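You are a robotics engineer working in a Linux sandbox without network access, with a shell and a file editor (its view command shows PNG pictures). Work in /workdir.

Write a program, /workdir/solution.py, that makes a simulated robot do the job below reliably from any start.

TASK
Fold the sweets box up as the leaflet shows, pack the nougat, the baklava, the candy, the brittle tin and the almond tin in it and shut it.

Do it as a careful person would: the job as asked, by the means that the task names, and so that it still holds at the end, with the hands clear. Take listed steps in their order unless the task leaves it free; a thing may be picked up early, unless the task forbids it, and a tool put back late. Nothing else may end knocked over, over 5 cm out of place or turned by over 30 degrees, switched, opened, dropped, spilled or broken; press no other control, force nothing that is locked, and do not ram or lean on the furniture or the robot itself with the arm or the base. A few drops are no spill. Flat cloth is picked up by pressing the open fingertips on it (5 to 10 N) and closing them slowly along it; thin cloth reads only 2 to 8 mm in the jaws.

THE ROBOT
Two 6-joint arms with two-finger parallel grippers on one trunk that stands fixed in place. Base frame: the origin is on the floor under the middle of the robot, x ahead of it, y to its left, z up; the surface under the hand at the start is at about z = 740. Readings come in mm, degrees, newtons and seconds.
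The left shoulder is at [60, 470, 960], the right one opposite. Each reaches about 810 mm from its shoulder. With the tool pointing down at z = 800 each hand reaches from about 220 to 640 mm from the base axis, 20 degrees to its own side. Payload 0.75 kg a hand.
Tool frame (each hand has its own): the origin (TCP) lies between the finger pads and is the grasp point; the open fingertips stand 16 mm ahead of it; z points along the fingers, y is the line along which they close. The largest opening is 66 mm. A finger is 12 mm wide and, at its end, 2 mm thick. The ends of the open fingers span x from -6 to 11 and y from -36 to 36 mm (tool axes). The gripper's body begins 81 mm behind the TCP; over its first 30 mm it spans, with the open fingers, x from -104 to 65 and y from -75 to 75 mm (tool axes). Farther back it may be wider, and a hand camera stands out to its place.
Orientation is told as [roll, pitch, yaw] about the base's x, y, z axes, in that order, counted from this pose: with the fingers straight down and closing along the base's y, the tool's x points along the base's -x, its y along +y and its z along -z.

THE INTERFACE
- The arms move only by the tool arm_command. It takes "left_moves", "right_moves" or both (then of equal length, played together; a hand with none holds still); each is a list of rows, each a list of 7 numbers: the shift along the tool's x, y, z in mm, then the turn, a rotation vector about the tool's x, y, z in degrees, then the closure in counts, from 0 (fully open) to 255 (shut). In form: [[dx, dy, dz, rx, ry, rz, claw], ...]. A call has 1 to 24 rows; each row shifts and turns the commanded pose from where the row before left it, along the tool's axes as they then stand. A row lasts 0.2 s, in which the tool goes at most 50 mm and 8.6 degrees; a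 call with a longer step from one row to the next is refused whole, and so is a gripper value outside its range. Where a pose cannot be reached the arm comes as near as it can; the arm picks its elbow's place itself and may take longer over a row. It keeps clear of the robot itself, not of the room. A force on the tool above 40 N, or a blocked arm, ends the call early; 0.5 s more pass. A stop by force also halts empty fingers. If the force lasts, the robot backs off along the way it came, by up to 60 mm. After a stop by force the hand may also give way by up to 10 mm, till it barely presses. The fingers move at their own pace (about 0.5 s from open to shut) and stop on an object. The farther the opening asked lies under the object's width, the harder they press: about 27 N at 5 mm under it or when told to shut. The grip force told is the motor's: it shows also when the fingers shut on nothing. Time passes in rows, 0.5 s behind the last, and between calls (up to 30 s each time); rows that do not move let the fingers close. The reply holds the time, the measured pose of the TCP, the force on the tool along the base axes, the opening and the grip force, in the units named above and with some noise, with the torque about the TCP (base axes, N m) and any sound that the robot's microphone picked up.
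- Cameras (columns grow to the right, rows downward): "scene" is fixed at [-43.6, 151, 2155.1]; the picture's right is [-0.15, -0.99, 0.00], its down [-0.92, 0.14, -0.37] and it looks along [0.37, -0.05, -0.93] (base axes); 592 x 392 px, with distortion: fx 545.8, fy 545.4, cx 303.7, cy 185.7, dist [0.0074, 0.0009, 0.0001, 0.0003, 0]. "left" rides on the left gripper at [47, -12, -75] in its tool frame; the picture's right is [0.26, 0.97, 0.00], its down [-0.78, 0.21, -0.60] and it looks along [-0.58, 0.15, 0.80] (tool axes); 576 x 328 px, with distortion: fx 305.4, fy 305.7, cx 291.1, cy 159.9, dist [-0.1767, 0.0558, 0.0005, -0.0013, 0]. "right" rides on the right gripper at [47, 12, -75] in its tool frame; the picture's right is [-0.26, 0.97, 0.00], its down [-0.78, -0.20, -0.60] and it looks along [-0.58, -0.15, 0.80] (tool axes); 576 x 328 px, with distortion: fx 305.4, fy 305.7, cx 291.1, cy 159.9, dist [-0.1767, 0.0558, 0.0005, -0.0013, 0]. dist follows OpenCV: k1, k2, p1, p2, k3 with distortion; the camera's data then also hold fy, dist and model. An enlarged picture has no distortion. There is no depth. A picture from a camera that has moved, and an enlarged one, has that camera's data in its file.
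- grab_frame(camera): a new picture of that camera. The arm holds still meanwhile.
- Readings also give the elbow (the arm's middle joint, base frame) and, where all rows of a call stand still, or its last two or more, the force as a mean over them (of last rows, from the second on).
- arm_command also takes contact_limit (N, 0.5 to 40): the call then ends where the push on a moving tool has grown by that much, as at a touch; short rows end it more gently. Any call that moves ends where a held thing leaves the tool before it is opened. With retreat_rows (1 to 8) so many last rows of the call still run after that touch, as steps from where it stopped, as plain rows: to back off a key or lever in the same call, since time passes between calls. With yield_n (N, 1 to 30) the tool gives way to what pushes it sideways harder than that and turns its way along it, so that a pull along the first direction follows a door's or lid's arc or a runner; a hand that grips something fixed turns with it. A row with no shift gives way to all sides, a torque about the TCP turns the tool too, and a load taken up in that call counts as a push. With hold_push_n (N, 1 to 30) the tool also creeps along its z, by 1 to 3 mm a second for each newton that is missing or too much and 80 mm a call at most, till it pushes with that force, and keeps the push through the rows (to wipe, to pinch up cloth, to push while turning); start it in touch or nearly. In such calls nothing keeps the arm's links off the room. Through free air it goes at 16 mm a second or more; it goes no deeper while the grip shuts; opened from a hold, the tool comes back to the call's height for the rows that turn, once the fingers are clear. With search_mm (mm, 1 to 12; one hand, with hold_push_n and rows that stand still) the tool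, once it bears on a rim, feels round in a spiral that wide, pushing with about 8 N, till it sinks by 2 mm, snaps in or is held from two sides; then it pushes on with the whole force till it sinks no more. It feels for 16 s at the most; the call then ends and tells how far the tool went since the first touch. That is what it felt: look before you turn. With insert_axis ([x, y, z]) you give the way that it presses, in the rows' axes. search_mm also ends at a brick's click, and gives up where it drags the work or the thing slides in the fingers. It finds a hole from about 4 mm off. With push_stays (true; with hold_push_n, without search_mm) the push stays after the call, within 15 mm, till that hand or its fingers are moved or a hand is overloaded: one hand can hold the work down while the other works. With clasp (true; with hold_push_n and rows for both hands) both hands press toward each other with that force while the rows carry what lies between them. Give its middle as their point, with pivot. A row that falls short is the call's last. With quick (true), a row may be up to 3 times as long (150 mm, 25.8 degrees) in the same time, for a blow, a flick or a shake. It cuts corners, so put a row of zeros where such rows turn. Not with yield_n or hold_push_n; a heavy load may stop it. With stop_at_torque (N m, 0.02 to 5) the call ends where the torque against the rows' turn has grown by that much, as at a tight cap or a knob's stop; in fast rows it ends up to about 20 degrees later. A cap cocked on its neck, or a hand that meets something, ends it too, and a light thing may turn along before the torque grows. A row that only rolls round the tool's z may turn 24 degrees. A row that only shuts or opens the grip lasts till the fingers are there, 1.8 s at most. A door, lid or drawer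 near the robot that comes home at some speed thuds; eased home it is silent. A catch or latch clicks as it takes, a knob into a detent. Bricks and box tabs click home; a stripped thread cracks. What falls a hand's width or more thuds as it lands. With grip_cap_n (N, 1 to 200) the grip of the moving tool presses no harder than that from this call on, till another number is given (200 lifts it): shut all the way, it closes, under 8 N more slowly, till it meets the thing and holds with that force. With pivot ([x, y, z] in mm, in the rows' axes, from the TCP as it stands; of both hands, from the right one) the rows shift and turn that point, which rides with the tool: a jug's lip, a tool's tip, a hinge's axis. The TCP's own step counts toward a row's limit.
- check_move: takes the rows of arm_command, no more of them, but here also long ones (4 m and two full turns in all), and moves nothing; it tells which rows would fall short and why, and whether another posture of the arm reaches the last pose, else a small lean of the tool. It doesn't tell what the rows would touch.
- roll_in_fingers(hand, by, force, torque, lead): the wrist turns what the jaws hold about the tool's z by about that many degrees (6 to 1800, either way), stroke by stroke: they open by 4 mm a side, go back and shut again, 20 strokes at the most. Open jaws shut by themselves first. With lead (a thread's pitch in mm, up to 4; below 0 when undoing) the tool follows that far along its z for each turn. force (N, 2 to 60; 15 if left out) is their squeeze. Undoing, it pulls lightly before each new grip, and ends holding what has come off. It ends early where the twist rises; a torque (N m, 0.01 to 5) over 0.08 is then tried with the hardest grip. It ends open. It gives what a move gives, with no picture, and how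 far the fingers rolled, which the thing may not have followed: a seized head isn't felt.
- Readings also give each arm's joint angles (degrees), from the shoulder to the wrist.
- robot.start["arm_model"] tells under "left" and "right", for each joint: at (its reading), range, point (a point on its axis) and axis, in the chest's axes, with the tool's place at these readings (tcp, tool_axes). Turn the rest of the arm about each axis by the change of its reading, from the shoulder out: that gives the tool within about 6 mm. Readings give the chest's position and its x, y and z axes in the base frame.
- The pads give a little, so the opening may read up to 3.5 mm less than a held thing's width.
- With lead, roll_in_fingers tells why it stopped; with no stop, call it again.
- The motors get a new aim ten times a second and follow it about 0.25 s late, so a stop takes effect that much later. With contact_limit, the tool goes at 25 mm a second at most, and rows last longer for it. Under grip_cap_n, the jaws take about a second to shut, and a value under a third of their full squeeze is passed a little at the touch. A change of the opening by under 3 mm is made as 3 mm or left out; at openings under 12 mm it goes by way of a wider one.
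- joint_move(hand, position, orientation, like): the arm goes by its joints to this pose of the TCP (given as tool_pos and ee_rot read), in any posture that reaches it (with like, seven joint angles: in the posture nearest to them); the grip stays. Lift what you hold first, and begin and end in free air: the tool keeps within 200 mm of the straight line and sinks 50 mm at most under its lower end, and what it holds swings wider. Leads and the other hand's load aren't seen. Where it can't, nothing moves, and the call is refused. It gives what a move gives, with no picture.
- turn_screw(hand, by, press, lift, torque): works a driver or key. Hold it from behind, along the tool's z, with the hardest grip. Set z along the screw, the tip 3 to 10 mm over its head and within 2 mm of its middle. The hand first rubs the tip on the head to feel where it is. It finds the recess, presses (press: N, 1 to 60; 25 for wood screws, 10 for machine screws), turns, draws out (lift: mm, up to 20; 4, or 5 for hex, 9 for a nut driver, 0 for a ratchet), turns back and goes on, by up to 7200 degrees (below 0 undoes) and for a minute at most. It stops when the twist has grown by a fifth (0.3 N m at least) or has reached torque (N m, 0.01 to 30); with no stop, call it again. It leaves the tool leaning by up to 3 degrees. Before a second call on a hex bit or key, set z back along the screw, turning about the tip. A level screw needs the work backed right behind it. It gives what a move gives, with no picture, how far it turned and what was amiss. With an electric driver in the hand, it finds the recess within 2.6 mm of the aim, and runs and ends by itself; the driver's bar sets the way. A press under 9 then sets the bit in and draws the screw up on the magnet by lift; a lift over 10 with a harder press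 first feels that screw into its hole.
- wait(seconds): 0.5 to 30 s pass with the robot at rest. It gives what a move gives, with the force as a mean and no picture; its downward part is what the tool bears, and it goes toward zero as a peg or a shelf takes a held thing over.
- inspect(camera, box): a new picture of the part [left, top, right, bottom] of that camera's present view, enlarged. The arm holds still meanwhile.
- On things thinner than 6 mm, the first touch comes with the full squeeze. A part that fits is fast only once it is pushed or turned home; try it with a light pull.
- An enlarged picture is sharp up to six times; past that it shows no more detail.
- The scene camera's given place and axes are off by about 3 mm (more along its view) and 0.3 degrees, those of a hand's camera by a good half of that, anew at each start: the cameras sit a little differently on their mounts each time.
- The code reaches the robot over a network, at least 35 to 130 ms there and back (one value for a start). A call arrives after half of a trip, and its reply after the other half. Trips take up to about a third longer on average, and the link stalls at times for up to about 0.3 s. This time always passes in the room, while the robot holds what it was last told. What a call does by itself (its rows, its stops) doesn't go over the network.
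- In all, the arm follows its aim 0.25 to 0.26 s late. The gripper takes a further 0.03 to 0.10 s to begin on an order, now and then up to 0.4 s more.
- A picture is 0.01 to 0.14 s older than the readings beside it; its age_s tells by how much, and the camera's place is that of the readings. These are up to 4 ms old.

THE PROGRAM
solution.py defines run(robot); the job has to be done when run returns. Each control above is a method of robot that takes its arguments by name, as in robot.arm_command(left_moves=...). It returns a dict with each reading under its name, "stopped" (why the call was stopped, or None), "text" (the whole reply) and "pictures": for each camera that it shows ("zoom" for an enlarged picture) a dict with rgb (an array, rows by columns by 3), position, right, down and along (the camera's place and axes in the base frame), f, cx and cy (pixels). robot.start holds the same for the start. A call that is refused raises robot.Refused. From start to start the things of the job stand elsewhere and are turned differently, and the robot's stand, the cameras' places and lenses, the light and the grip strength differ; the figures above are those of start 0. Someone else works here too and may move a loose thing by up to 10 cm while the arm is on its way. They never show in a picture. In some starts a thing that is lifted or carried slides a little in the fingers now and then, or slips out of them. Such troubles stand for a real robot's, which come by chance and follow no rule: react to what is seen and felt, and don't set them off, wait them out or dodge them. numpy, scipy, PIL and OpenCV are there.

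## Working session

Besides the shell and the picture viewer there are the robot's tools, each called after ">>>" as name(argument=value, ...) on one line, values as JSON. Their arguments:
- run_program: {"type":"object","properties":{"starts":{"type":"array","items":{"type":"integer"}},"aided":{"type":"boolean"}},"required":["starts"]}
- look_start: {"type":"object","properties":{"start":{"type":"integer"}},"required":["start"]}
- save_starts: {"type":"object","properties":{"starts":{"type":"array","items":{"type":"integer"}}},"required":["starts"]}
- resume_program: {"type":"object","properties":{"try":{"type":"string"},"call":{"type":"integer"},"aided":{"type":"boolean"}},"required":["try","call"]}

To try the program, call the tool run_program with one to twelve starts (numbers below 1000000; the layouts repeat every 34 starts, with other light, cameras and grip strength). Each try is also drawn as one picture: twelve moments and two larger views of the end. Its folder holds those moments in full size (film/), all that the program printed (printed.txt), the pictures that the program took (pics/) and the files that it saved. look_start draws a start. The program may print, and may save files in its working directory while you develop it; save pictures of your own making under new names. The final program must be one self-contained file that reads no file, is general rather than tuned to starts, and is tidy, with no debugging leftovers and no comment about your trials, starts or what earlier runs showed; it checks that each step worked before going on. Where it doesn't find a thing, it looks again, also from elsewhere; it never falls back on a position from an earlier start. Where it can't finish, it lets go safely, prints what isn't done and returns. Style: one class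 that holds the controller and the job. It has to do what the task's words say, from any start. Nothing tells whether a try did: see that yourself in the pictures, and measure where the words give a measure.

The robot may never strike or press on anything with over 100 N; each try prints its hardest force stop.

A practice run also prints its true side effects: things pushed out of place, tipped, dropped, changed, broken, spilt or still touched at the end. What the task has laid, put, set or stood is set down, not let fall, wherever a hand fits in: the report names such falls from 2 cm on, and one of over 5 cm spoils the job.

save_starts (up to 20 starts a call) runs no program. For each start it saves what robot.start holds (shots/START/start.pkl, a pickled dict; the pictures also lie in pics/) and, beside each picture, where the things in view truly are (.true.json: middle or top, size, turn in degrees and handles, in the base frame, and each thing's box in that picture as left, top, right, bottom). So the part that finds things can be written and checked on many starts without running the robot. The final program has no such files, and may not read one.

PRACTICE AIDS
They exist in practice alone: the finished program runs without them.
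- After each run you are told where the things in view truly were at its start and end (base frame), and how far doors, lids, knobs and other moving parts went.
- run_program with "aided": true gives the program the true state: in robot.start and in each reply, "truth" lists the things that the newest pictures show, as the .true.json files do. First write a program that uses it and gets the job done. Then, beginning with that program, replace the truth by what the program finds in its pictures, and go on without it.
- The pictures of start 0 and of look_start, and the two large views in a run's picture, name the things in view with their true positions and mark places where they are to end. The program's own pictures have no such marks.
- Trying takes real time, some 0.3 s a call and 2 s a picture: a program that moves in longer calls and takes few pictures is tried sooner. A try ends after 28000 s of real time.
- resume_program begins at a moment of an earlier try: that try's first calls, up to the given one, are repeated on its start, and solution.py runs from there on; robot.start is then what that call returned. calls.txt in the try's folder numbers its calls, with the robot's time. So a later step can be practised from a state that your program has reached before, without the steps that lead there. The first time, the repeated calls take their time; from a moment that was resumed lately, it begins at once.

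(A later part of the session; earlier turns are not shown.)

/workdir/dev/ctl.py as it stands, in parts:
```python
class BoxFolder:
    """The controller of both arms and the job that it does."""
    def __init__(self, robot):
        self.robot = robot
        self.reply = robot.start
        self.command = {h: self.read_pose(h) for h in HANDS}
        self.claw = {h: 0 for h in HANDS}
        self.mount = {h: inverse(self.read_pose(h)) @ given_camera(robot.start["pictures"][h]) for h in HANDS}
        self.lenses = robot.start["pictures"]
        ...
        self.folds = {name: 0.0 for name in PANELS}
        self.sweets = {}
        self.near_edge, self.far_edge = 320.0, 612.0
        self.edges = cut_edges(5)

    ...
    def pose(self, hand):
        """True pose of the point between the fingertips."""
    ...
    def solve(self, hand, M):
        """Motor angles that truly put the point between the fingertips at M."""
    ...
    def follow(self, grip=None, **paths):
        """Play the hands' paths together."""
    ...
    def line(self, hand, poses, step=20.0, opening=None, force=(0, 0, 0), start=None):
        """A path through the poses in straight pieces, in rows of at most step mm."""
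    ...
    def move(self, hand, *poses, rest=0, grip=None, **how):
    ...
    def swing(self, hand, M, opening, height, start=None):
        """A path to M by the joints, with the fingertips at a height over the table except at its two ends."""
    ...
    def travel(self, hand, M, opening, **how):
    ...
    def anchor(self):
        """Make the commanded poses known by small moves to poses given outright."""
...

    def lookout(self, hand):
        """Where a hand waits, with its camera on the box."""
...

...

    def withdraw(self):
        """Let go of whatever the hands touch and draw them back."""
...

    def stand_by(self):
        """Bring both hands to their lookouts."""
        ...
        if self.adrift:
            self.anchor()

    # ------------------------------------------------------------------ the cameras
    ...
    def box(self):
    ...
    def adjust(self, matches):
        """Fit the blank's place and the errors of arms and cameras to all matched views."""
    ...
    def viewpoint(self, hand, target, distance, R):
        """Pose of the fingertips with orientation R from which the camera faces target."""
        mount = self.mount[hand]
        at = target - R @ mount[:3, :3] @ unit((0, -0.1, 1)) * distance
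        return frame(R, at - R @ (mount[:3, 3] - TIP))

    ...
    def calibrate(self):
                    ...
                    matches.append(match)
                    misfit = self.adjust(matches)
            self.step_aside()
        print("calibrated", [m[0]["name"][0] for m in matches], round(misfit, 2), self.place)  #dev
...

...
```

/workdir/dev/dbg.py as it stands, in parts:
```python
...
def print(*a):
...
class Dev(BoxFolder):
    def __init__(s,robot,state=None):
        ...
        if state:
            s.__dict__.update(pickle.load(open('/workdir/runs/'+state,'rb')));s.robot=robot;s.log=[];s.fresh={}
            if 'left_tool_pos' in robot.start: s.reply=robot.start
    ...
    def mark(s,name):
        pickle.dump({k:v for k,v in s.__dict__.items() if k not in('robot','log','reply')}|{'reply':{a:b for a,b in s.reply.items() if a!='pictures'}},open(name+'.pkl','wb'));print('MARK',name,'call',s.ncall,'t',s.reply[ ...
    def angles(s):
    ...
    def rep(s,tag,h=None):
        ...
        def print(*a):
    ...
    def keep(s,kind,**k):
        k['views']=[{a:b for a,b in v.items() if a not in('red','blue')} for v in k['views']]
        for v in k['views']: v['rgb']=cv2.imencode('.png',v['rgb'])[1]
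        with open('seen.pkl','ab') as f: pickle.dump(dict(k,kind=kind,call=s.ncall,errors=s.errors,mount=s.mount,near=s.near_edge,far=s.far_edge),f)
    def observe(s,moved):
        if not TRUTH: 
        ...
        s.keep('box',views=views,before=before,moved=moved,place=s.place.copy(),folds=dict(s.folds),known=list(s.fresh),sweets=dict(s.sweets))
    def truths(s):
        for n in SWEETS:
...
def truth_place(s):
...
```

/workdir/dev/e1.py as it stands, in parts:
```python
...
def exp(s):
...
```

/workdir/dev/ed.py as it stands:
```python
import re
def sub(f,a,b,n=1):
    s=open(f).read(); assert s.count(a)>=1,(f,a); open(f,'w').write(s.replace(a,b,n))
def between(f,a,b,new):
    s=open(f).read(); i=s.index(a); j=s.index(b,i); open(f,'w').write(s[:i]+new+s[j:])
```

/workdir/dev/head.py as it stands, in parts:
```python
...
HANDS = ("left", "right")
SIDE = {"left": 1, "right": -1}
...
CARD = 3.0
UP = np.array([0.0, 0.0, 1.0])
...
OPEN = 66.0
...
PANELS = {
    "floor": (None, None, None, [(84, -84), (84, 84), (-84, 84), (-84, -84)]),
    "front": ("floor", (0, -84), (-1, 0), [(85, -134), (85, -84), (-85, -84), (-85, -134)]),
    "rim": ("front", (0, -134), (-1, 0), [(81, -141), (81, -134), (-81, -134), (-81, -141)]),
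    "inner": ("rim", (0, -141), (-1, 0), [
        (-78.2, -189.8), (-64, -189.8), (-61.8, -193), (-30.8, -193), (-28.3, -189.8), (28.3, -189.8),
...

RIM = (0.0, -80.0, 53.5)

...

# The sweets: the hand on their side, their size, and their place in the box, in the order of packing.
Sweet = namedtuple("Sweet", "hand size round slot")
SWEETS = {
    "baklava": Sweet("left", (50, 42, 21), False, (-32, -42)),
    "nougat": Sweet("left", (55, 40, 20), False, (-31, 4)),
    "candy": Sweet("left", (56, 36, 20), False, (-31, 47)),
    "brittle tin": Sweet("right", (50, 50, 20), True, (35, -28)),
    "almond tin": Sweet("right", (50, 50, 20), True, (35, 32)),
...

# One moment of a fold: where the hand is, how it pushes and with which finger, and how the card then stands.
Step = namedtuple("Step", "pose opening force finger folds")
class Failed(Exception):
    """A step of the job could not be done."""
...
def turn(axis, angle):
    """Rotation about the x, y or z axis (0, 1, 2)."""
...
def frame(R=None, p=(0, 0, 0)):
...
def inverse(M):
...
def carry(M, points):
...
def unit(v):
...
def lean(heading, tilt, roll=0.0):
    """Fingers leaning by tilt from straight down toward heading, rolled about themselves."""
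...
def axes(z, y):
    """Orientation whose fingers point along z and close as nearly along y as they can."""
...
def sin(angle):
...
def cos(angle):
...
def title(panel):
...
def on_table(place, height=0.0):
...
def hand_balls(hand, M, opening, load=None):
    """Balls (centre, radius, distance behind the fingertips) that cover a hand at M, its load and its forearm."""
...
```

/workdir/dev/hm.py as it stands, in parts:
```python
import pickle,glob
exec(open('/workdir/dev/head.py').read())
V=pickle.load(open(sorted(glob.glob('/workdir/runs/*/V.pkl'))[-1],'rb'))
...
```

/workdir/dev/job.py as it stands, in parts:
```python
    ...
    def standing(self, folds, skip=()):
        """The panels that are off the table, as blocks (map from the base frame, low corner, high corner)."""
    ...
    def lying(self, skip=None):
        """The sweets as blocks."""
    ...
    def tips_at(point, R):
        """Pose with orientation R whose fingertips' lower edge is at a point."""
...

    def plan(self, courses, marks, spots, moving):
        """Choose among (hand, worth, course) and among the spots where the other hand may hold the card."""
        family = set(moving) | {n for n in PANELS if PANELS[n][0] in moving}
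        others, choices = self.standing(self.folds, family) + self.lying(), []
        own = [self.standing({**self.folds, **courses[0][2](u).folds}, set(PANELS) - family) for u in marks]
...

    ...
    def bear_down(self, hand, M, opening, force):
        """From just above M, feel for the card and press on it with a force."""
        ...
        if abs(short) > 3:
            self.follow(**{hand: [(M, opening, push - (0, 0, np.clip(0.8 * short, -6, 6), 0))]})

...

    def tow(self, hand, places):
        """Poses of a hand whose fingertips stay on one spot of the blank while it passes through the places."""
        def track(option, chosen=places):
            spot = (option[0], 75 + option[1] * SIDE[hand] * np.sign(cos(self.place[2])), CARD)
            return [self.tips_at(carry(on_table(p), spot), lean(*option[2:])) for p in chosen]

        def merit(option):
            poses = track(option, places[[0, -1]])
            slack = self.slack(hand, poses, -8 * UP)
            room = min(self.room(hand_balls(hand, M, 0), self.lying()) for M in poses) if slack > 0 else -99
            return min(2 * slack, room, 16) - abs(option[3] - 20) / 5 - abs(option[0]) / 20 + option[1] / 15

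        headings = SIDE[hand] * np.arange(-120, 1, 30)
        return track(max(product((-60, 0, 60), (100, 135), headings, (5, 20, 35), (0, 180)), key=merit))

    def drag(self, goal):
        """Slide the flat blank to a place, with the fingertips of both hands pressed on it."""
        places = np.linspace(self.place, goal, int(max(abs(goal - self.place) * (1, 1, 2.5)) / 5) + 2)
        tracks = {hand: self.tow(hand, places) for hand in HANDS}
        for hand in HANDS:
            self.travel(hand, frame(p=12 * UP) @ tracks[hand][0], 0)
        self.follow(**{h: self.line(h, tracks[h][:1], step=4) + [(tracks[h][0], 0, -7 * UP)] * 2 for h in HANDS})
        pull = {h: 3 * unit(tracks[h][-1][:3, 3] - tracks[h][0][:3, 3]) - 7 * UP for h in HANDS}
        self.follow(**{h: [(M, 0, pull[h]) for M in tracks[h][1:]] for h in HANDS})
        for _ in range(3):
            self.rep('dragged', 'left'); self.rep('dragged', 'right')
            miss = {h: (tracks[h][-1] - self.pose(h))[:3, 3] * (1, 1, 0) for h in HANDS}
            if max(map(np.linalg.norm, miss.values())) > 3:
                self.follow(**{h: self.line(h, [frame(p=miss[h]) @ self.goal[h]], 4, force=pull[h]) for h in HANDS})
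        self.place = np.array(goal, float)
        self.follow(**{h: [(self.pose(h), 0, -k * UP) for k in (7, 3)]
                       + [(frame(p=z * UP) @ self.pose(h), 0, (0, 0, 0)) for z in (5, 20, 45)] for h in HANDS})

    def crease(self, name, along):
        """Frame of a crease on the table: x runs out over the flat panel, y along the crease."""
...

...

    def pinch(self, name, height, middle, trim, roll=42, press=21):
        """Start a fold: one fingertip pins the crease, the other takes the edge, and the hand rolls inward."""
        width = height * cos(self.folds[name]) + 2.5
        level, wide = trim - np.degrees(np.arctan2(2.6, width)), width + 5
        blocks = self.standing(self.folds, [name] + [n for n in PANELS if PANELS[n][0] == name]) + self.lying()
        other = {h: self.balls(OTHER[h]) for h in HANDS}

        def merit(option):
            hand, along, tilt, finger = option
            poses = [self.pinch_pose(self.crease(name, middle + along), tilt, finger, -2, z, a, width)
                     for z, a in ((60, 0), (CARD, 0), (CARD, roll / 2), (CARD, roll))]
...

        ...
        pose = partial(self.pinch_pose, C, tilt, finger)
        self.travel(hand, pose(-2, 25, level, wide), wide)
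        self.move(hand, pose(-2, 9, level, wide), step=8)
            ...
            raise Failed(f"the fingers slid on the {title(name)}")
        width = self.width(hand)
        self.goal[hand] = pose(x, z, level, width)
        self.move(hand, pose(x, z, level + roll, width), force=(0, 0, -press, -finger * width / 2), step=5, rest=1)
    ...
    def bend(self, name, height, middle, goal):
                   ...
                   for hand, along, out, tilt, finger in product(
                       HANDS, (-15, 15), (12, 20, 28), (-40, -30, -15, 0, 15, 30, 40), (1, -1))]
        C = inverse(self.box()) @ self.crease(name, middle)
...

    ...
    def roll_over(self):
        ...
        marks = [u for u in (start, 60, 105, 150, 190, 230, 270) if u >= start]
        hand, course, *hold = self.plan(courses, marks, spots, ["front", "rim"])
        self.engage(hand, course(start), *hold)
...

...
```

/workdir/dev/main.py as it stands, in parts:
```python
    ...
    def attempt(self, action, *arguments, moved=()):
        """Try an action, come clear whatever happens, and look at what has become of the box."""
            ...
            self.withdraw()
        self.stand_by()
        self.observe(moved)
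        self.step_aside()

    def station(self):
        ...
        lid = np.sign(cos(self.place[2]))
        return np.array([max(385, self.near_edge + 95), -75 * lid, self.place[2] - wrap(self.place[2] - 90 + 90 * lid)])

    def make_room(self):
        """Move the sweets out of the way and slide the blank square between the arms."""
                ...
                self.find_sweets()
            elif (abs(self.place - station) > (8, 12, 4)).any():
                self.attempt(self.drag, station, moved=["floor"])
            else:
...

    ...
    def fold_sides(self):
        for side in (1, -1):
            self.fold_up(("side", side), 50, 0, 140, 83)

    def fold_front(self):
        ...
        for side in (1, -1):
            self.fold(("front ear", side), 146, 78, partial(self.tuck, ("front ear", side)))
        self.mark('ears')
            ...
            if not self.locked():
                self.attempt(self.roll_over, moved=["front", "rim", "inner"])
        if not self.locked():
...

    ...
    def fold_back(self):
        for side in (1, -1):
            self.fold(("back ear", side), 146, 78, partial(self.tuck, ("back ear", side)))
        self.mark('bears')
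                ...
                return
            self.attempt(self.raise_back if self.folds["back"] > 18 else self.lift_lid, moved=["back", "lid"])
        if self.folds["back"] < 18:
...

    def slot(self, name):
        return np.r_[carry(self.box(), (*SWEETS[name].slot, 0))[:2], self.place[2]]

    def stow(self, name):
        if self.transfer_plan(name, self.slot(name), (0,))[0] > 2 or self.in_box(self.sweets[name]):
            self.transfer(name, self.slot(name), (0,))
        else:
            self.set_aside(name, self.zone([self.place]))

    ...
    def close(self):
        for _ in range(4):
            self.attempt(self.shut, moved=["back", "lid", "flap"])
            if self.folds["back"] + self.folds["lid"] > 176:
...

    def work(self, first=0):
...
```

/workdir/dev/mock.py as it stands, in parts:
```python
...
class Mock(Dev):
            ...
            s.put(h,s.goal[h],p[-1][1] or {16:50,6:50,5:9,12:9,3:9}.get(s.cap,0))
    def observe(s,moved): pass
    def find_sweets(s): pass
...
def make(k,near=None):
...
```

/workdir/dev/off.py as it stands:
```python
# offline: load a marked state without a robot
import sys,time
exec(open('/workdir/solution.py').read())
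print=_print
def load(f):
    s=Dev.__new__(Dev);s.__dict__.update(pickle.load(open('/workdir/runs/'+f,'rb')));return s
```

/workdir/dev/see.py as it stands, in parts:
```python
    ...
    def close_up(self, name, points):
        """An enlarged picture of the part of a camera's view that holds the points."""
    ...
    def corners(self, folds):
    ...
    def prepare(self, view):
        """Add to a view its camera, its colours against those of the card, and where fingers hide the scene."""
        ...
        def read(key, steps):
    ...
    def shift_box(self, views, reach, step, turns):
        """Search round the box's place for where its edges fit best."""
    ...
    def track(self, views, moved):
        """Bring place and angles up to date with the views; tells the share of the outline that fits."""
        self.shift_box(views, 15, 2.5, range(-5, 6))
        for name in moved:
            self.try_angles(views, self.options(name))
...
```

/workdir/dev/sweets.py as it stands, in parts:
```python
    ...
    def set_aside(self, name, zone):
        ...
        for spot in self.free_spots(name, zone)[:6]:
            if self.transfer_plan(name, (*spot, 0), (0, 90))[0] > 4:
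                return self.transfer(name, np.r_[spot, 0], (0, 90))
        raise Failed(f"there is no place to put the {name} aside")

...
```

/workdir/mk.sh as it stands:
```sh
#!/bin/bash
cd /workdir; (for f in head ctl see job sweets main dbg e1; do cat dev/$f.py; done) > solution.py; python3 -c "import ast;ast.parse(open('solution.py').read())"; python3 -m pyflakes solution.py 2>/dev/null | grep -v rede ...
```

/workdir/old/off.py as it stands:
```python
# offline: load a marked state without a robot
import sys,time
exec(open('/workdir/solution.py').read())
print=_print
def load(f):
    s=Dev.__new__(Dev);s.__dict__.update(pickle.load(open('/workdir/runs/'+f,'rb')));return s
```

```bash
cd /workdir; cat > /tmp/p.py <<'E'
exec(open('dev/ed.py').read())
between('dev/ctl.py','    def lookout(self, hand):','    def withdraw(self):','''    def lookout(self, hand, aside=False):
        """Where a hand waits with its camera on the box: near the trunk, or out at its side."""
        target = np.clip(carry(self.box(), (0, 45, 0)), (385, -60, 0), (430, 60, np.inf))
        if aside:
            return self.viewpoint(hand, target, 490, lean(-112 * SIDE[hand], 22))
        return self.viewpoint(hand, target, 440, lean(-70 * SIDE[hand], 6))

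    def step_aside(self):
        """Take both hands out to their sides."""
        paths = {h: self.swing(h, self.lookout(h, True), OPEN, 150) for h in HANDS}
        self.follow(**{h: path + path[-1:] for h, path in paths.items()})

    def spread_arms(self):
        self.follow(**{h: self.swing(h, frame(lean(-45 * SIDE[h], 0), (320, 370 * SIDE[h], 960)), OPEN, 0)
                       for h in HANDS})

''')
sub('dev/ctl.py','''        self.anchor()
        self.step_aside()''','''        self.anchor()
        self.spread_arms()''')
sub('dev/ctl.py','''                    misfit = self.adjust(matches)
            self.step_aside()''','''                    misfit = self.adjust(matches)
            self.spread_arms()''')
sub('dev/ctl.py','unit((0, -0.1, 1))','unit((-0.14 * SIDE[hand], -0.1, 1))')
# drag
between('dev/job.py','    def tow(self','    def crease(self','''    def tow(self, hand, places):
        """Poses of a hand whose fingertips stay on one spot of the blank while it passes through the places."""
        def track(option, chosen=places):
            spot = (option[0], 75 + option[1] * SIDE[hand] * np.sign(cos(self.place[2])), CARD)
            return [self.tips_at(carry(on_table(p), spot), lean(*option[2:])) for p in chosen]

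        def merit(option):
            poses = track(option, places[[0, -1]])
            slack = self.slack(hand, poses, -8 * UP)
            room = min(self.room(hand_balls(hand, M, 24), self.lying()) for M in poses) if slack > 0 else -99
            return min(2 * slack, room, 14) - option[3] / 2 - abs(option[0]) / 30 + option[1] / 30

        headings = SIDE[hand] * np.arange(-120, 1, 30)
        return track(max(product((-60, 0, 60), (130, 160), headings, (0, 5, 15, 30), (0, 180)), key=merit))

    def drag(self, goal):
        """Slide the blank to a place, with the fingertips of both hands pressed on it."""
        places = np.linspace(self.place, goal, int(max(abs(goal - self.place) * (1, 1, 2.5)) / 5) + 2)
        tracks = {hand: self.tow(hand, places) for hand in HANDS}
        print('tow', *[(carry(inverse(self.box()), t[0][:3, 3]), t[0][:3, 2]) for t in tracks.values()])  #dev
        for hand in HANDS:
            self.travel(hand, frame(p=12 * UP) @ tracks[hand][0], 24)
        self.follow(**{h: self.line(h, tracks[h][:1], step=4) + [(tracks[h][0], 24, -6 * UP)] * 2 for h in HANDS})
        pull = {h: 2.5 * unit(tracks[h][-1][:3, 3] - tracks[h][0][:3, 3]) - 6 * UP for h in HANDS}
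        self.follow(**{h: [(M, 24, pull[h]) for M in tracks[h][1:]] for h in HANDS})
        self.rep('dragged', 'left'); self.rep('dragged', 'right')
        self.place = np.array(goal, float)
        self.follow(**{h: [(self.pose(h), 24, -k * UP) for k in (6, 3)]
                       + [(frame(p=z * UP) @ self.pose(h), 24, (0, 0, 0)) for z in (5, 20, 45)] for h in HANDS})

''')
# pinch
sub('dev/job.py','trim, roll=42, press=21):','trim, roll=42, press=18):')
sub('dev/job.py','''        width = height * cos(self.folds[name]) + 2.5
        level, wide = trim - np.degrees(np.arctan2(2.6, width)), width + 5
''','''        inset = 5 if name == "inner" else 7
        width = height * cos(self.folds[name]) + inset
        level, wide = trim - np.degrees(np.arctan2(2.6, width)), width + 5
''')
sub('dev/job.py','tilt, finger, -2, z, a, width)','tilt, finger, -inset, z, a, width)')
between('dev/job.py','        self.travel(hand, pose(-2, 25','        width = self.width(hand)\n','''        self.travel(hand, pose(-inset, 25, level, wide), wide)
        self.move(hand, pose(-inset, 9, level, wide), step=8)
        self.bear_down(hand, pose(-inset, CARD, level, wide), wide, (0, 0, -press, -0.4 * finger * width))
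        x, _, z = carry(inverse(C) @ self.pose(hand), (0, -finger * wide / 2, 0)) - 4.5 * abs(sin(tilt)) * UP
        self.rep(f'down x {x:.1f}', hand)
        press = -self.push[hand][2]
        self.move(hand, pose(x, z, level, width), force=self.push[hand], opening=0, grip=13, rest=6)
        x = carry(inverse(C) @ self.pose(hand), (0, -finger * self.width(hand) / 2, 0))[0]
        self.rep(f'shut x {x:.1f} z {z:.1f} p {press:.0f} g {self.reply[hand+"_finger_force"]}', hand)
        if self.width(hand) < width - inset - 4:
            raise Failed(f"the fingers slid on the {title(name)}")
''')
sub('dev/job.py','np.clip(0.8 * short, -6, 6)','np.clip(0.8 * short, -6, 3)')
sub('dev/job.py','''        others, choices = self.standing(self.folds, family) + self.lying(), []''','''        others, choices = self.standing(self.folds, family | set(hidden)) + self.lying(), []''')
sub('dev/job.py','def plan(self, courses, marks, spots, moving):','def plan(self, courses, marks, spots, moving, hidden=()):')
sub('dev/job.py','marks, spots, ["front", "rim"])','marks, spots, ["front", "rim"], FRONT_EARS)')
sub('dev/head.py','RIM = (0.0','FRONT_EARS = (("front ear", 1), ("front ear", -1))\nRIM = (0.0')
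sub('dev/main.py','''        self.stand_by()
        self.observe(moved)
        self.step_aside()
''','''        self.observe(moved)
''')
sub('dev/main.py','self.attempt(self.drag, station, moved=["floor"])','self.attempt(self.drag, station)')
sub('dev/main.py','50, 0, 140, 83','50, 0, 146, 82')
sub('dev/main.py','146, 78, partial(self.tuck, ("front','136, 76, partial(self.tuck, ("front')
sub('dev/main.py','146, 78, partial(self.tuck, ("back','140, 76, partial(self.tuck, ("back')
sub('dev/main.py','moved=["front", "rim", "inner"]','moved=["front"]')
sub('dev/main.py','moved=["back", "lid"])','moved=["back"])')
sub('dev/main.py','moved=["back", "lid", "flap"])','moved=["back"])')
open('dev/see.py','a').write('''
    def observe(self, moved=()):
        """Look at the box from four sides, and bring its place and angles up to date."""
        points, views = np.r_[self.corners(self.folds), self.corners({})], []
        for go in (self.stand_by, self.step_aside):
            go()
            views += [self.prepare(self.close_up(hand, points)) for hand in HANDS]
        self.views = views
        self.locate(views, moved)

    def locate(self, views, moved):
        place, folds = self.place, self.folds
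        for reach, step, turns in ((15, 2.5, range(-5, 6)), (130, 6, range(-32, 33, 4))):
            self.place, self.folds = place, dict(folds)
            self.shift_box(views, reach, step, turns)
            share = self.track(views, moved)
            print(f'  share {share:.2f}')  #dev
            if share > 0.55:
                return
        raise Failed("the box cannot be made out")
''')
sub('dev/see.py','self.shift_box(views, 15, 2.5, range(-5, 6))\n        for name in moved','self.shift_box(views, 6, 1.5, np.arange(-2, 2.1, 0.5))\n        for name in moved')
sub('dev/ctl.py','        self.sweets = {}\n','        self.sweets, self.views = {}, []\n')
between('dev/dbg.py','    def observe(s,moved):','    def truths(s):','''    def observe(s,moved=()):
        before=s.place.copy(),dict(s.folds);s.fresh={};s.piv={};t=time.time()
        try: BoxFolder.observe(s,moved)
        finally:
            mine=s.place.copy(),dict(s.folds)
            if s.fresh: s.folds={**s.folds,**s.fresh};truth_place(s)
            true=s.place.copy(),dict(s.folds);s.place,s.folds=mine
            nm=lambda k:k if isinstance(k,str) else k[0].replace('front ','f').replace('back ','b')+'+-'[k[1]<0]
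            print(s.ncall,'SEE',s.place,'err',s.place-true[0],' '.join(f"{nm(k)}={v:.0f}"+(f"({true[1][k]:.0f})" if k in s.fresh else '') for k,v in s.folds.items() if abs(v-before[1][k])>3 or k in moved or abs(v-true[1][k])>3))
            s.keep('box',views=s.views,before=before,moved=moved,place=true[0],folds=true[1],known=list(s.fresh),sweets=dict(s.sweets),mine=mine,true={n:s.piv[n] for n in SWEETS if n in s.piv})
''')
sub('dev/dbg.py',"if a not in('red','blue')","if a not in('red','blue','tone','card','clear')")
sub('dev/dbg.py',"not in('robot','log','reply')","not in('robot','log','reply','views')")
sub('dev/dbg.py',"s.robot=robot;s.log=[];","s.robot=robot;s.log=[];s.views=[];")
open('dev/e1.py','w').write("STATE=None;TRUTH=True\ndef exp(s): s.work()\n")
sub('dev/mock.py','def observe(s,moved): pass','def observe(s,moved=()): s.stand_by();s.step_aside()')
sub('dev/mock.py','{16:50,','{13:54,')
E
python3 /tmp/p.py; ./mk.sh; (timeout 500 python3 dev/mock.py 0 > /tmp/o0.txt 2>&1 &) ; timeout 500 python3 dev/mock.py 14 2>&1 | cut -c1-200 | tail -50; sleep 3; grep -v '^plan\|^pinch\|^transfer' /tmp/o0.txt | tail -20
```

```text
== 14 [405.  50. 173.] 270.0
transfer brittle tin 21.0 [ 0.  0. -1.] [ 0.  0. -1.]
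tow (array([  0., -85.,   3.]), array([ 0.,  0., -1.])) (array([  0., 235.,   3.]), array([ 0.,  0., -1.]))
pinch right side ('left', 0, 0, 1) 16.5
Trouble: there is no room for both hands at the right side
Trouble: there is no room for both hands at the right side
Trouble: there is no room for both hands at the right side
Trouble: there is no room for both hands at the right side
Stopped, because the right side does not stay up. Not done: the side walls, the front wall, the back wall and the lid, packing, shutting.
rows 445 cpu 11
```

```bash
cd /workdir; sleep 20; cut -c1-180 /tmp/o0.txt | tail -40; cat > /tmp/a.py <<'E'
exec(open('/workdir/dev/mock.py').read().split("if __name__")[0])
s=make(14);s.make_room();print(s.place,s.far_edge)
name=('side',1);s.folds[name]=25
for goal in (140,146):
  for hand in HANDS:
    best=[]
    for along,out,tilt,finger in product((-15,15),(12,20,28),(-40,-30,-15,0,15,30,40),(1,-1)):
        c=partial(s.bend_step,name,50,s.crease(name,along),out,tilt,finger);st=[c(u) for u in np.linspace(25,goal,5)]
        sl=[round(s.slack(hand,[x.pose],1.5*x.force),1) for x in st]
        best.append((min(sl),along,out,tilt,finger,sl))
    print(goal,hand,max(best))
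E
python3 /tmp/a.py
```

```text
== 0 [482. -75.  25.] 300
transfer baklava 20.7 [ 0.  0. -1.] [ 0.  0. -1.]
tow (array([  0., 235.,   3.]), array([ 0.,  0., -1.])) (array([ -0., -85.,   3.]), array([ 0.,  0., -1.]))
pinch right side ('right', 0, 10, -1) 9.6
plan right side 18 [18.  0.] right [-0.2  0.5 -0.8] [18. -5.] [ 2.2 -1.8  5.6] [ 0.5 -0.3 -0.8] 66.0
pinch left side ('right', 0, 0, -1) 16.4
plan left side 6.7 [6.7 1.5] left [ 0.2 -0.3 -0.9] [12.9 -7.2] [  1.  -40.7   4.2] [ 0.   0.3 -1. ] 40
pinch inner ('right', 0, 0, -1) 16.6
plan right front ear 10.0 [10.  0.] right [ 0.  0. -1.] [12.9 -1.1] [ 0.  26.8  6.2] [ 0.  -0.7 -0.7] 66.0
plan left front ear 5.3 [5.3 0. ] right [ 0.  0. -1.] [18.  -0.4] [ 0.  26.3  5.6] [ 0.  -0.6 -0.8] 66.0
plan front 18 [18.  11.8] right [ 0.   0.5 -0.8] [18.  -1.3] [ 0.  36.3  5.6] [ 0.  -0.6 -0.8] 66.0
presser 11.6 [ 0.4 -0.4 -0.8]
plan right back ear 9.8 [ 9.8 -9.5] left [ 0.1 -0.2 -1. ] [18.  0.] [  0.  -80.   53.5] [ 0.  0. -1.] 0
plan left back ear 7.2 [7.2 0. ] left [ 0.  0. -1.] [18.  0.] [  0.  -80.   53.5] [ 0.  0. -1.] 0
pinch right wing ('left', 0, 0, 1) 16.4
plan right wing 13.3 [17.7  4. ] left [-0.4 -0.5 -0.8] [13.3 -6.8] [ -3.1 185.8   5.6] [ 0.4  0.4 -0.8] 66.0
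pinch left wing ('left', 0, 0, -1) 16.6
plan left wing 12.9 [12.9  0. ] right [ 0.2  0.5 -0.8] [13.3 -5.5] [  4.  268.9   4.2] [-0.1 -0.2 -1. ] 66.0
pinch flap ('left', 0, 0, 1) 16.6
plan flap 5.6 [18.  7.] left [ 0.  -0.5 -0.9] [ 5.6 -7.1] [  3.2 184.3   5.6] [ 0.5  0.3 -0.8] 66.0
plan back 11.6 [11.6  0. ] left [ 0.  -0.5 -0.9] [18.   4.4] [-1.5 14.1  4.2] [-0.1  0.2 -1. ] 66.0
plan back 17.8 [18.  0.] left [ 0.  -0.7 -0.7] [17.8 -1. ] [  1.5 -75.9  54.7] [ 0.1  0.2 -1. ] 0
transfer baklava 3.8 [-0.  -0.4 -0.9] [-0.  -0.4 -0.9]
transfer nougat 6.7 [-0.2  0.2 -1. ] [ 0.  -0.3 -1. ]
transfer candy 8.5 [ 0.  0. -1.] [ 0.  0. -1.]
tight route left -3.5
transfer brittle tin 15.1 [-0.2 -0.  -1. ] [ 0.1 -0.1 -1. ]
transfer almond tin 14.5 [ 0.2  0.  -1. ] [ 0.1  0.1 -1. ]
plan back 12.9 [18.  0.] left [ 0.  -0.7 -0.7] [12.9 -3. ] [  0.  -76.8  56.7] [ 0.   0.7 -0.7] 0
The box is folded, packed and shut.
rows 3579 cpu 32
transfer brittle tin 21.0 [ 0.  0. -1.] [ 0.  0. -1.]
tow (array([  0., -85.,   3.]), array([ 0.,  0., -1.])) (array([  0., 235.,   3.]), array([ 0.,  0., -1.]))
[385.  75. 180.] 635.0
140 left (np.float64(0.2), -15, 12, -40, 1, [np.float64(0.2), np.float64(1.8), np.float64(4.5), np.float64(6.0), np.float64(2.4)])
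140 right (np.float64(-0.5), 15, 12, -30, 1, [np.float64(-0.5), np.float64(3.2), np.float64(5.5), np.float64(6.9), np.float64(7.3)])
146 left (np.float64(0.2), -15, 12, -40, 1, [np.float64(0.2), np.float64(2.0), np.float64(4.7), np.float64(5.5), np.float64(1.6)])
146 right (np.float64(-0.5), 15, 12, -30, 1, [np.float64(-0.5), np.float64(3.4), np.float64(5.6), np.float64(7.0), np.float64(7.3)])
```

```bash
cd /workdir; cat > /tmp/p.py <<'E'
exec(open('dev/ed.py').read())
sub('dev/main.py','max(385, self.near_edge + 95)','max(402, self.near_edge + 92)')
sub('dev/main.py','> (8, 12, 4)','> (6, 14, 4)')
sub('dev/job.py','(-15, 15), (12, 20, 28)','(-15, 15), (5, 12, 20, 28)')
sub('dev/ctl.py','(385, -60, 0), (430','(400, -60, 0), (430')
E
python3 /tmp/p.py; ./mk.sh; (timeout 500 python3 dev/mock.py 11,320 > /tmp/o0.txt 2>&1 &) ; timeout 500 python3 dev/mock.py 14 2>&1 | cut -c1-60 | tr '\n' ';'; sleep 8; cut -c1-60 /tmp/o0.txt | tr '\n' ';'
```

```text
== 14 [405.  50. 173.] 270.0;transfer brittle tin 21.0 [ 0.  0. -1.] [ 0.  0. -1.];tow (array([  0., -85.,   3.]), array([ 0.,  0., -1.])) (arr;pinch right side ('left', 0, 0, 1) 15.0;plan right side 18 [18.  -0.2] right [ 0.1  0.3 -1. ] [18.  ;pinch left side ('left', 0, -10, 1) 7.2;plan left side 16.9 [18.  0.] left [-0.2 -0.5 -0.8] [16.9 -5;pinch inner ('left', 0, 0, 1) 16.7;plan right front ear 4.6 [4.6 0. ] left [ 0.  0. -1.] [18.  ;plan left front ear 10.0 [10.  0.] left [ 0.  0. -1.] [12.9 ;plan front 18 [18.  11.8] left [-0.  -0.5 -0.8] [18.  -1.3] ;presser 11.6 [ 0.4  0.4 -0.8];plan right back ear 7.2 [7.2 0. ] right [ 0.  0. -1.] [18.  ;plan left back ear 13.6 [ 13.6 -14.1] right [ 0.2  0.4 -0.9];pinch right wing ('right', 0, 0, 1) 16.6;plan right wing 10.1 [10.1  4. ] left [ 0.4 -0.5 -0.8] [16.6;pinch left wing ('right',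 0, 0, -1) 16.4;plan left wing 8.6 [14.7  4. ] right [-0.4  0.5 -0.8] [ 8.6 ;pinch flap ('right', 0, 0, -1) 16.7;plan flap 10.0 [18.  4.] right [-0.5  0.4 -0.8] [10.8 -8.8] ;plan back 12.1 [12.1  0. ] right [ 0.   0.5 -0.9] [18.   4.4;plan back 17.8 [18.  0.] right [ 0.   0.7 -0.7] [17.8 -1. ] ;transfer baklava 9.0 [ 0.3 -0.1 -1. ] [ 0.   0.3 -1. ];transfer nougat 10.7 [ 0.  0. -1.] [ 0.  0. -1.];transfer candy 8.7 [ 0.  0. -1.] [ 0.  0. -1.];transfer brittle tin 21.0 [ 0.  0. -1.] [ 0.  0. -1.];transfer brittle tin 21.0 [ 0.  0. -1.] [ 0.  0. -1.];transfer brittle tin 21.0 [ 0.  0. -1.] [ 0.  0. -1.];transfer brittle tin 21.0 [ 0.  0. -1.] [ 0.  0. -1.];transfer brittle tin 21.0 [ 0.  0. -1.] [ 0.  0. -1.];Stopped, because the brittle tin is not in its place. Not do;rows 3475 cpu 47;== 11 [406.   5.   2.] 320;transfer almond tin 21.0 [ 0.  0. -1.] [ 0.  0. -1.];tow (array([  0., 235.,   3.]), array([ 0.,  0., -1.])) (arr;pinch right side ('right', -25, 10, -1) 5.7;plan right side 18 [18.  -1.8] right [-0.1  0.5 -0.9] [18.  ;pinch left side ('right', -25, 0, -1) 14.8;plan left side 16.8 [18.   1.5] left [ 0.2 -0.3 -0.9] [16.8 ;pinch inner ('right', 0, 0, -1) 16.7;plan right front ear 10.0 [10.  0.] right [ 0.  0. -1.] [12.;plan left front ear 17.0 [ 17.  -14.1] right [-0.2  0.4 -0.9;plan front 18 [18.  11.8] right [ 0.   0.5 -0.8] [18.  -1.3];presser 11.6 [ 0.4 -0.4 -0.8];plan right back ear 13.6 [ 13.6 -14.1] left [ 0.2 -0.4 -0.9];plan left back ear 7.2 [7.2 0. ] left [ 0.  0. -1.] [18.  0.;pinch right wing ('left', 0, 0, 1) 16.4;plan right wing 13.4 [13.4  3.5] left [-0.3 -0.3 -0.9] [13.8;pinch left wing ('left', 0, 0, -1) 16.6;plan left wing 8.0 [8. 4.] right [ 0.4  0.5 -0.8] [13.3 -5.5;pinch flap ('left', 0, 0, 1) 16.6;plan flap 6.8 [18.  4.] left [-0.5 -0.4 -0.8] [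 6.8 -7.1] [ ;plan back 12.8 [12.8  0. ] left [ 0.  -0.5 -0.9] [18.   4.4];plan back 17.8 [18.  0.] left [ 0.  -0.7 -0.7] [17.8 -1. ] [;transfer baklava 20.7 [ 0.  0. -1.] [ 0.  0. -1.];transfer baklava 20.9 [ 0.  0. -1.] [ 0.  0. -1.];transfer baklava 20.9 [ 0.  0. -1.] [ 0.  0. -1.];transfer baklava 20.9 [ 0.  0. -1.] [ 0.  0. -1.];transfer baklava 20.9 [ 0.  0. -1.] [ 0.  0. -1.];Stopped, because the baklava is not in its place. Not done: ;rows 3141 cpu 32;
```

```bash
cd /workdir; cat > /tmp/p.py <<'E'
exec(open('dev/ed.py').read())
between('dev/head.py','# The sweets: the hand','# One moment of a fold','''# The sweets in the order of packing: the hand on their side, their size, and their place across the box.
Sweet = namedtuple("Sweet", "hand size round slot")
SWEETS = {
    "nougat": Sweet("left", (55, 40, 20), False, -48),
    "baklava": Sweet("left", (50, 42, 21), False, 0),
    "candy": Sweet("left", (56, 36, 20), False, 46),
    "brittle tin": Sweet("right", (50, 50, 20), True, -31),
    "almond tin": Sweet("right", (50, 50, 20), True, 31),
}

''')
between('dev/main.py','    def slot(self, name):','    def stow(','''    def slot(self, name):
        """A sweet's place in the box: in one of two rows, the one on its own hand's side."""
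        sweet = SWEETS[name]
        row = 2 + (34 if sweet.round else 27) * SIDE[sweet.hand] * np.sign(cos(self.place[2]))
        return np.r_[carry(self.box(), (sweet.slot, row, 0))[:2], self.place[2] + 90]

''')
sub('dev/sweets.py','(*spot, 0), (0, 90))[0] > 4','(*spot, 90), (0, 90))[0] > 4')
sub('dev/sweets.py','np.r_[spot, 0], (0, 90)','np.r_[spot, 90], (0, 90)')
E
python3 /tmp/p.py; ./mk.sh; (timeout 500 python3 dev/mock.py 11,320 3 > /tmp/o0.txt 2>&1 &) ; timeout 500 python3 dev/mock.py 14 18,320 2>&1 | grep -v '^plan\|^pinch' | cut -c1-80; sleep 8; grep -v '^plan\|^pinch' /tmp/o0.txt | cut -c1-80
```

```text
== 14 [405.  50. 173.] 270.0
transfer brittle tin 21.0 [ 0.  0. -1.] [ 0.  0. -1.]
tow (array([  0., -85.,   3.]), array([ 0.,  0., -1.])) (array([  0., 235.,   3.
presser 11.6 [ 0.4  0.4 -0.8]
transfer nougat 4.8 [ 0.  0. -1.] [ 0.  0. -1.]
transfer baklava 6.3 [ 0.3 -0.1 -1. ] [ 0.3 -0.  -1. ]
transfer candy 3.6 [ 0.  0. -1.] [ 0.  0. -1.]
transfer brittle tin 7.5 [ 0.2 -0.2 -1. ] [ 0.   0.3 -1. ]
transfer almond tin 11.1 [ 0.1  0.2 -1. ] [ 0.   0.2 -1. ]
The box is folded, packed and shut.
rows 3427 cpu 32
== 18 [324.  38. 141.] 320
transfer candy 20.2 [ 0.  0. -1.] [ 0.  0. -1.]
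tow (array([  0., -85.,   3.]), array([ 0.,  0., -1.])) (array([-60., 235.,   3.
presser 11.6 [ 0.4  0.4 -0.8]
transfer nougat 4.8 [ 0.  0. -1.] [ 0.  0. -1.]
transfer baklava 7.9 [ 0.2  0.1 -1. ] [-0.2  0.  -1. ]
transfer candy 3.6 [ 0.  0. -1.] [ 0.  0. -1.]
transfer brittle tin 2.9 [-0.2  0.2 -1. ] [ 0.1  0.3 -1. ]
transfer almond tin 11.1 [ 0.2 -0.  -1. ] [ 0.   0.2 -1. ]
The box is folded, packed and shut.
rows 3417 cpu 31
== 11 [406.   5.   2.] 320
transfer almond tin 21.0 [ 0.  0. -1.] [ 0.  0. -1.]
tow (array([  0., 235.,   3.]), array([ 0.,  0., -1.])) (array([  0., -85.,   3.
presser 11.6 [ 0.4 -0.4 -0.8]
transfer nougat 6.7 [-0.1 -0.1 -1. ] [ 0.2 -0.  -1. ]
transfer baklava 6.6 [ 0.3  0.3 -0.9] [ 0.4 -0.  -0.9]
transfer candy 16.2 [ 0.2  0.  -1. ] [ 0.2 -0.  -1. ]
transfer candy 20.3 [ 0.  0. -1.] [ 0.  0. -1.]
transfer candy 20.3 [ 0.  0. -1.] [ 0.  0. -1.]
transfer candy 20.3 [ 0.  0. -1.] [ 0.  0. -1.]
transfer candy 20.3 [ 0.  0. -1.] [ 0.  0. -1.]
Stopped, because the candy is not in its place. Not done: packing, shutting.
rows 3340 cpu 31
== 3 [ 423. -103.   21.] 288.0
tow (array([  0., 235.,   3.]), array([ 0.,  0., -1.])) (array([  0., -85.,   3.
presser 11.6 [ 0.4 -0.4 -0.8]
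transfer nougat 6.7 [-0.  -0.2 -1. ] [ 0.2 -0.  -1. ]
transfer baklava 8.6 [-0.  -0.4 -0.9] [ 0.4 -0.  -0.9]
transfer candy 18.4 [ 0.1 -0.1 -1. ] [-0.  -0.2 -1. ]
transfer candy 20.3 [ 0.  0. -1.] [ 0.  0. -1.]
transfer candy 20.3 [ 0.  0. -1.] [ 0.  0. -1.]
transfer candy 20.3 [ 0.  0. -1.] [ 0.  0. -1.]
transfer candy 20.3 [ 0.  0. -1.] [ 0.  0. -1.]
Stopped, because the candy is not in its place. Not done: packing, shutting.
rows 3234 cpu 29
```

```bash
cd /workdir; cat > /tmp/a.py <<'E'
exec(open('/workdir/dev/mock.py').read().split("if __name__")[0])
s=make(3)
s.folds.update({k:90. for k in PANELS if k!='floor'});s.folds.update(back=44,lid=13,flap=78)
for px in (402,418):
  s.place=np.array([px,-75.,0]);name='candy';sweet=SWEETS[name]
  s.sweets={n:s.slot(n) for n in ('nougat','baklava')};things=s.standing(s.folds)+s.lying(name)
  for row in (0,6):
   place=s.slot(name)+(0,row,0)
   for tilt in (10,18,26,34,42):
    out=[]
    for yaw in (0,180):
      for t in (tilt,-tilt):
        R = turn(2, yaw) @ turn(0, t) @ axes(-UP, (1, 0, 0));height=3+7+4.5*abs(sin(t))
        M = on_table(place) @ frame(R, R[:, 2] * (6, 6, 0) + height * UP)
        if M[0,2]<0: continue
        poses = [M, M @ frame(p=(0, 0, -30)), M @ frame(p=(0, 0, -65))]
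        out.append((round(s.slack('left',poses+[frame(p=22 * UP) @ M]),1),[round(s.room(hand_balls('left', X, 61), things),1) for X in poses],s.solve('left',M).round()))
    print(px,row,tilt,*[f'{a} {np.array(b)} {c}' for a,b,c in out])
E
python3 /tmp/a.py
```

```text
402 0 10 -1.0 [-9.7 11.3 36.5] [56. 78. 11. -8. 85. 56.] -1.0 [-8.5 12.  37. ] [  56.   79.   11.   -8.   85. -124.]
402 0 18 -1.0 [-0.8 17.6 54.7] [ 58.  79.  11. -15.  80.  59.] -1.0 [ 1.6 21.6 60.8] [  58.   79.   11.  -15.   80. -120.]
402 0 26 -1.0 [ 5.2 21.6 47.1] [ 60.  70.  32. -24.  67.  67.] -1.0 [ 4.2 21.6 51.1] [  60.   69.   34.  -25.   66. -112.]
402 0 34 1.7 [ 4.4 22.1 30.7] [ 62.  66.  42. -35.  60.  77.] 2.1 [-8.7 20.7 34.1] [  63.   66.   43.  -35.   59. -102.]
402 0 42 2.9 [ 3.   8.  16.8] [ 64.  65.  48. -47.  56.  87.] 3.0 [-14.   10.6  19.5] [ 65.  65.  49. -47.  56. -91.]
402 6 10 -1.0 [-10.8  10.7  36.2] [55. 78. 11. -8. 85. 56.] -1.0 [-9.8 11.3 36.7] [  56.   79.   11.   -8.   85. -124.]
402 6 18 -1.0 [-2.  12.9 62.1] [ 57.  77.  16. -15.  78.  59.] -1.0 [-2.  12.9 62.5] [  58.   73.   24.  -16.   74. -119.]
402 6 26 0.5 [ 0.1 13.  43.5] [ 60.  68.  36. -25.  64.  68.] 1.3 [ 0.1 13.  47.5] [  60.   67.   39.  -25.   63. -111.]
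402 6 34 3.4 [ 0.1 13.7 26.4] [ 62.  65.  45. -36.  58.  78.] 3.8 [-8.7 13.7 30. ] [  62.   64.   47.  -36.   57. -101.]
402 6 42 4.4 [-1.3  8.  11.9] [ 64.  64.  51. -47.  55.  89.] 4.4 [-14.   10.6  14.8] [ 64.  64.  52. -48.  54. -90.]
418 0 10 -1.0 [-7.  12.9 37.5] [54. 78. 11. -8. 85. 55.] -1.0 [-5.5 13.8 38.2] [  55.   79.   11.   -8.   84. -125.]
418 0 18 -1.0 [ 2.6 20.1 43.7] [ 56.  79.  11. -15.  80.  58.] -1.0 [ 2.6 21.6 44.9] [  57.   79.   11.  -15.   80. -122.]
418 0 26 -1.0 [ 5.2 21.6 47.1] [ 59.  76.  19. -23.  72.  63.] -1.0 [ 4.2 21.6 51.1] [  59.   74.   24.  -24.   69. -115.]
418 0 34 -1.0 [ 4.4 22.1 30.7] [ 61.  69.  36. -34.  61.  74.] -1.0 [-8.7 20.7 34.1] [  61.   69.   38.  -34.   61. -105.]
418 0 42 0.7 [ 3.   8.  16.8] [ 63.  67.  43. -45.  57.  84.] 0.9 [-14.   10.6  19.5] [ 63.  67.  44. -46.  56. -95.]
418 6 10 -1.0 [-8.3 12.2 37.1] [54. 78. 11. -8. 84. 54.] -1.0 [-7.  12.9 37.7] [  54.   79.   11.   -8.   84. -125.]
418 6 18 -1.0 [-2.  12.9 42.6] [ 56.  79.  11. -15.  80.  58.] -1.0 [-2.  12.9 56.4] [  57.   79.   11.  -15.   80. -122.]
418 6 26 -1.0 [ 0.1 13.  43.5] [ 58.  72.  28. -24.  68.  65.] -1.0 [ 0.1 13.  47.5] [  59.   70.   31.  -24.   66. -114.]
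418 6 34 0.8 [ 0.1 13.7 26.4] [ 60.  67.  40. -34.  59.  75.] 1.3 [-8.7 13.7 30. ] [  61.   67.   42.  -35.   59. -104.]
418 6 42 2.4 [-1.3  8.  11.9] [ 62.  66.  47. -46.  55.  86.] 2.5 [-14.   10.6  14.8] [ 63.  66.  48. -47.  55. -93.]
```

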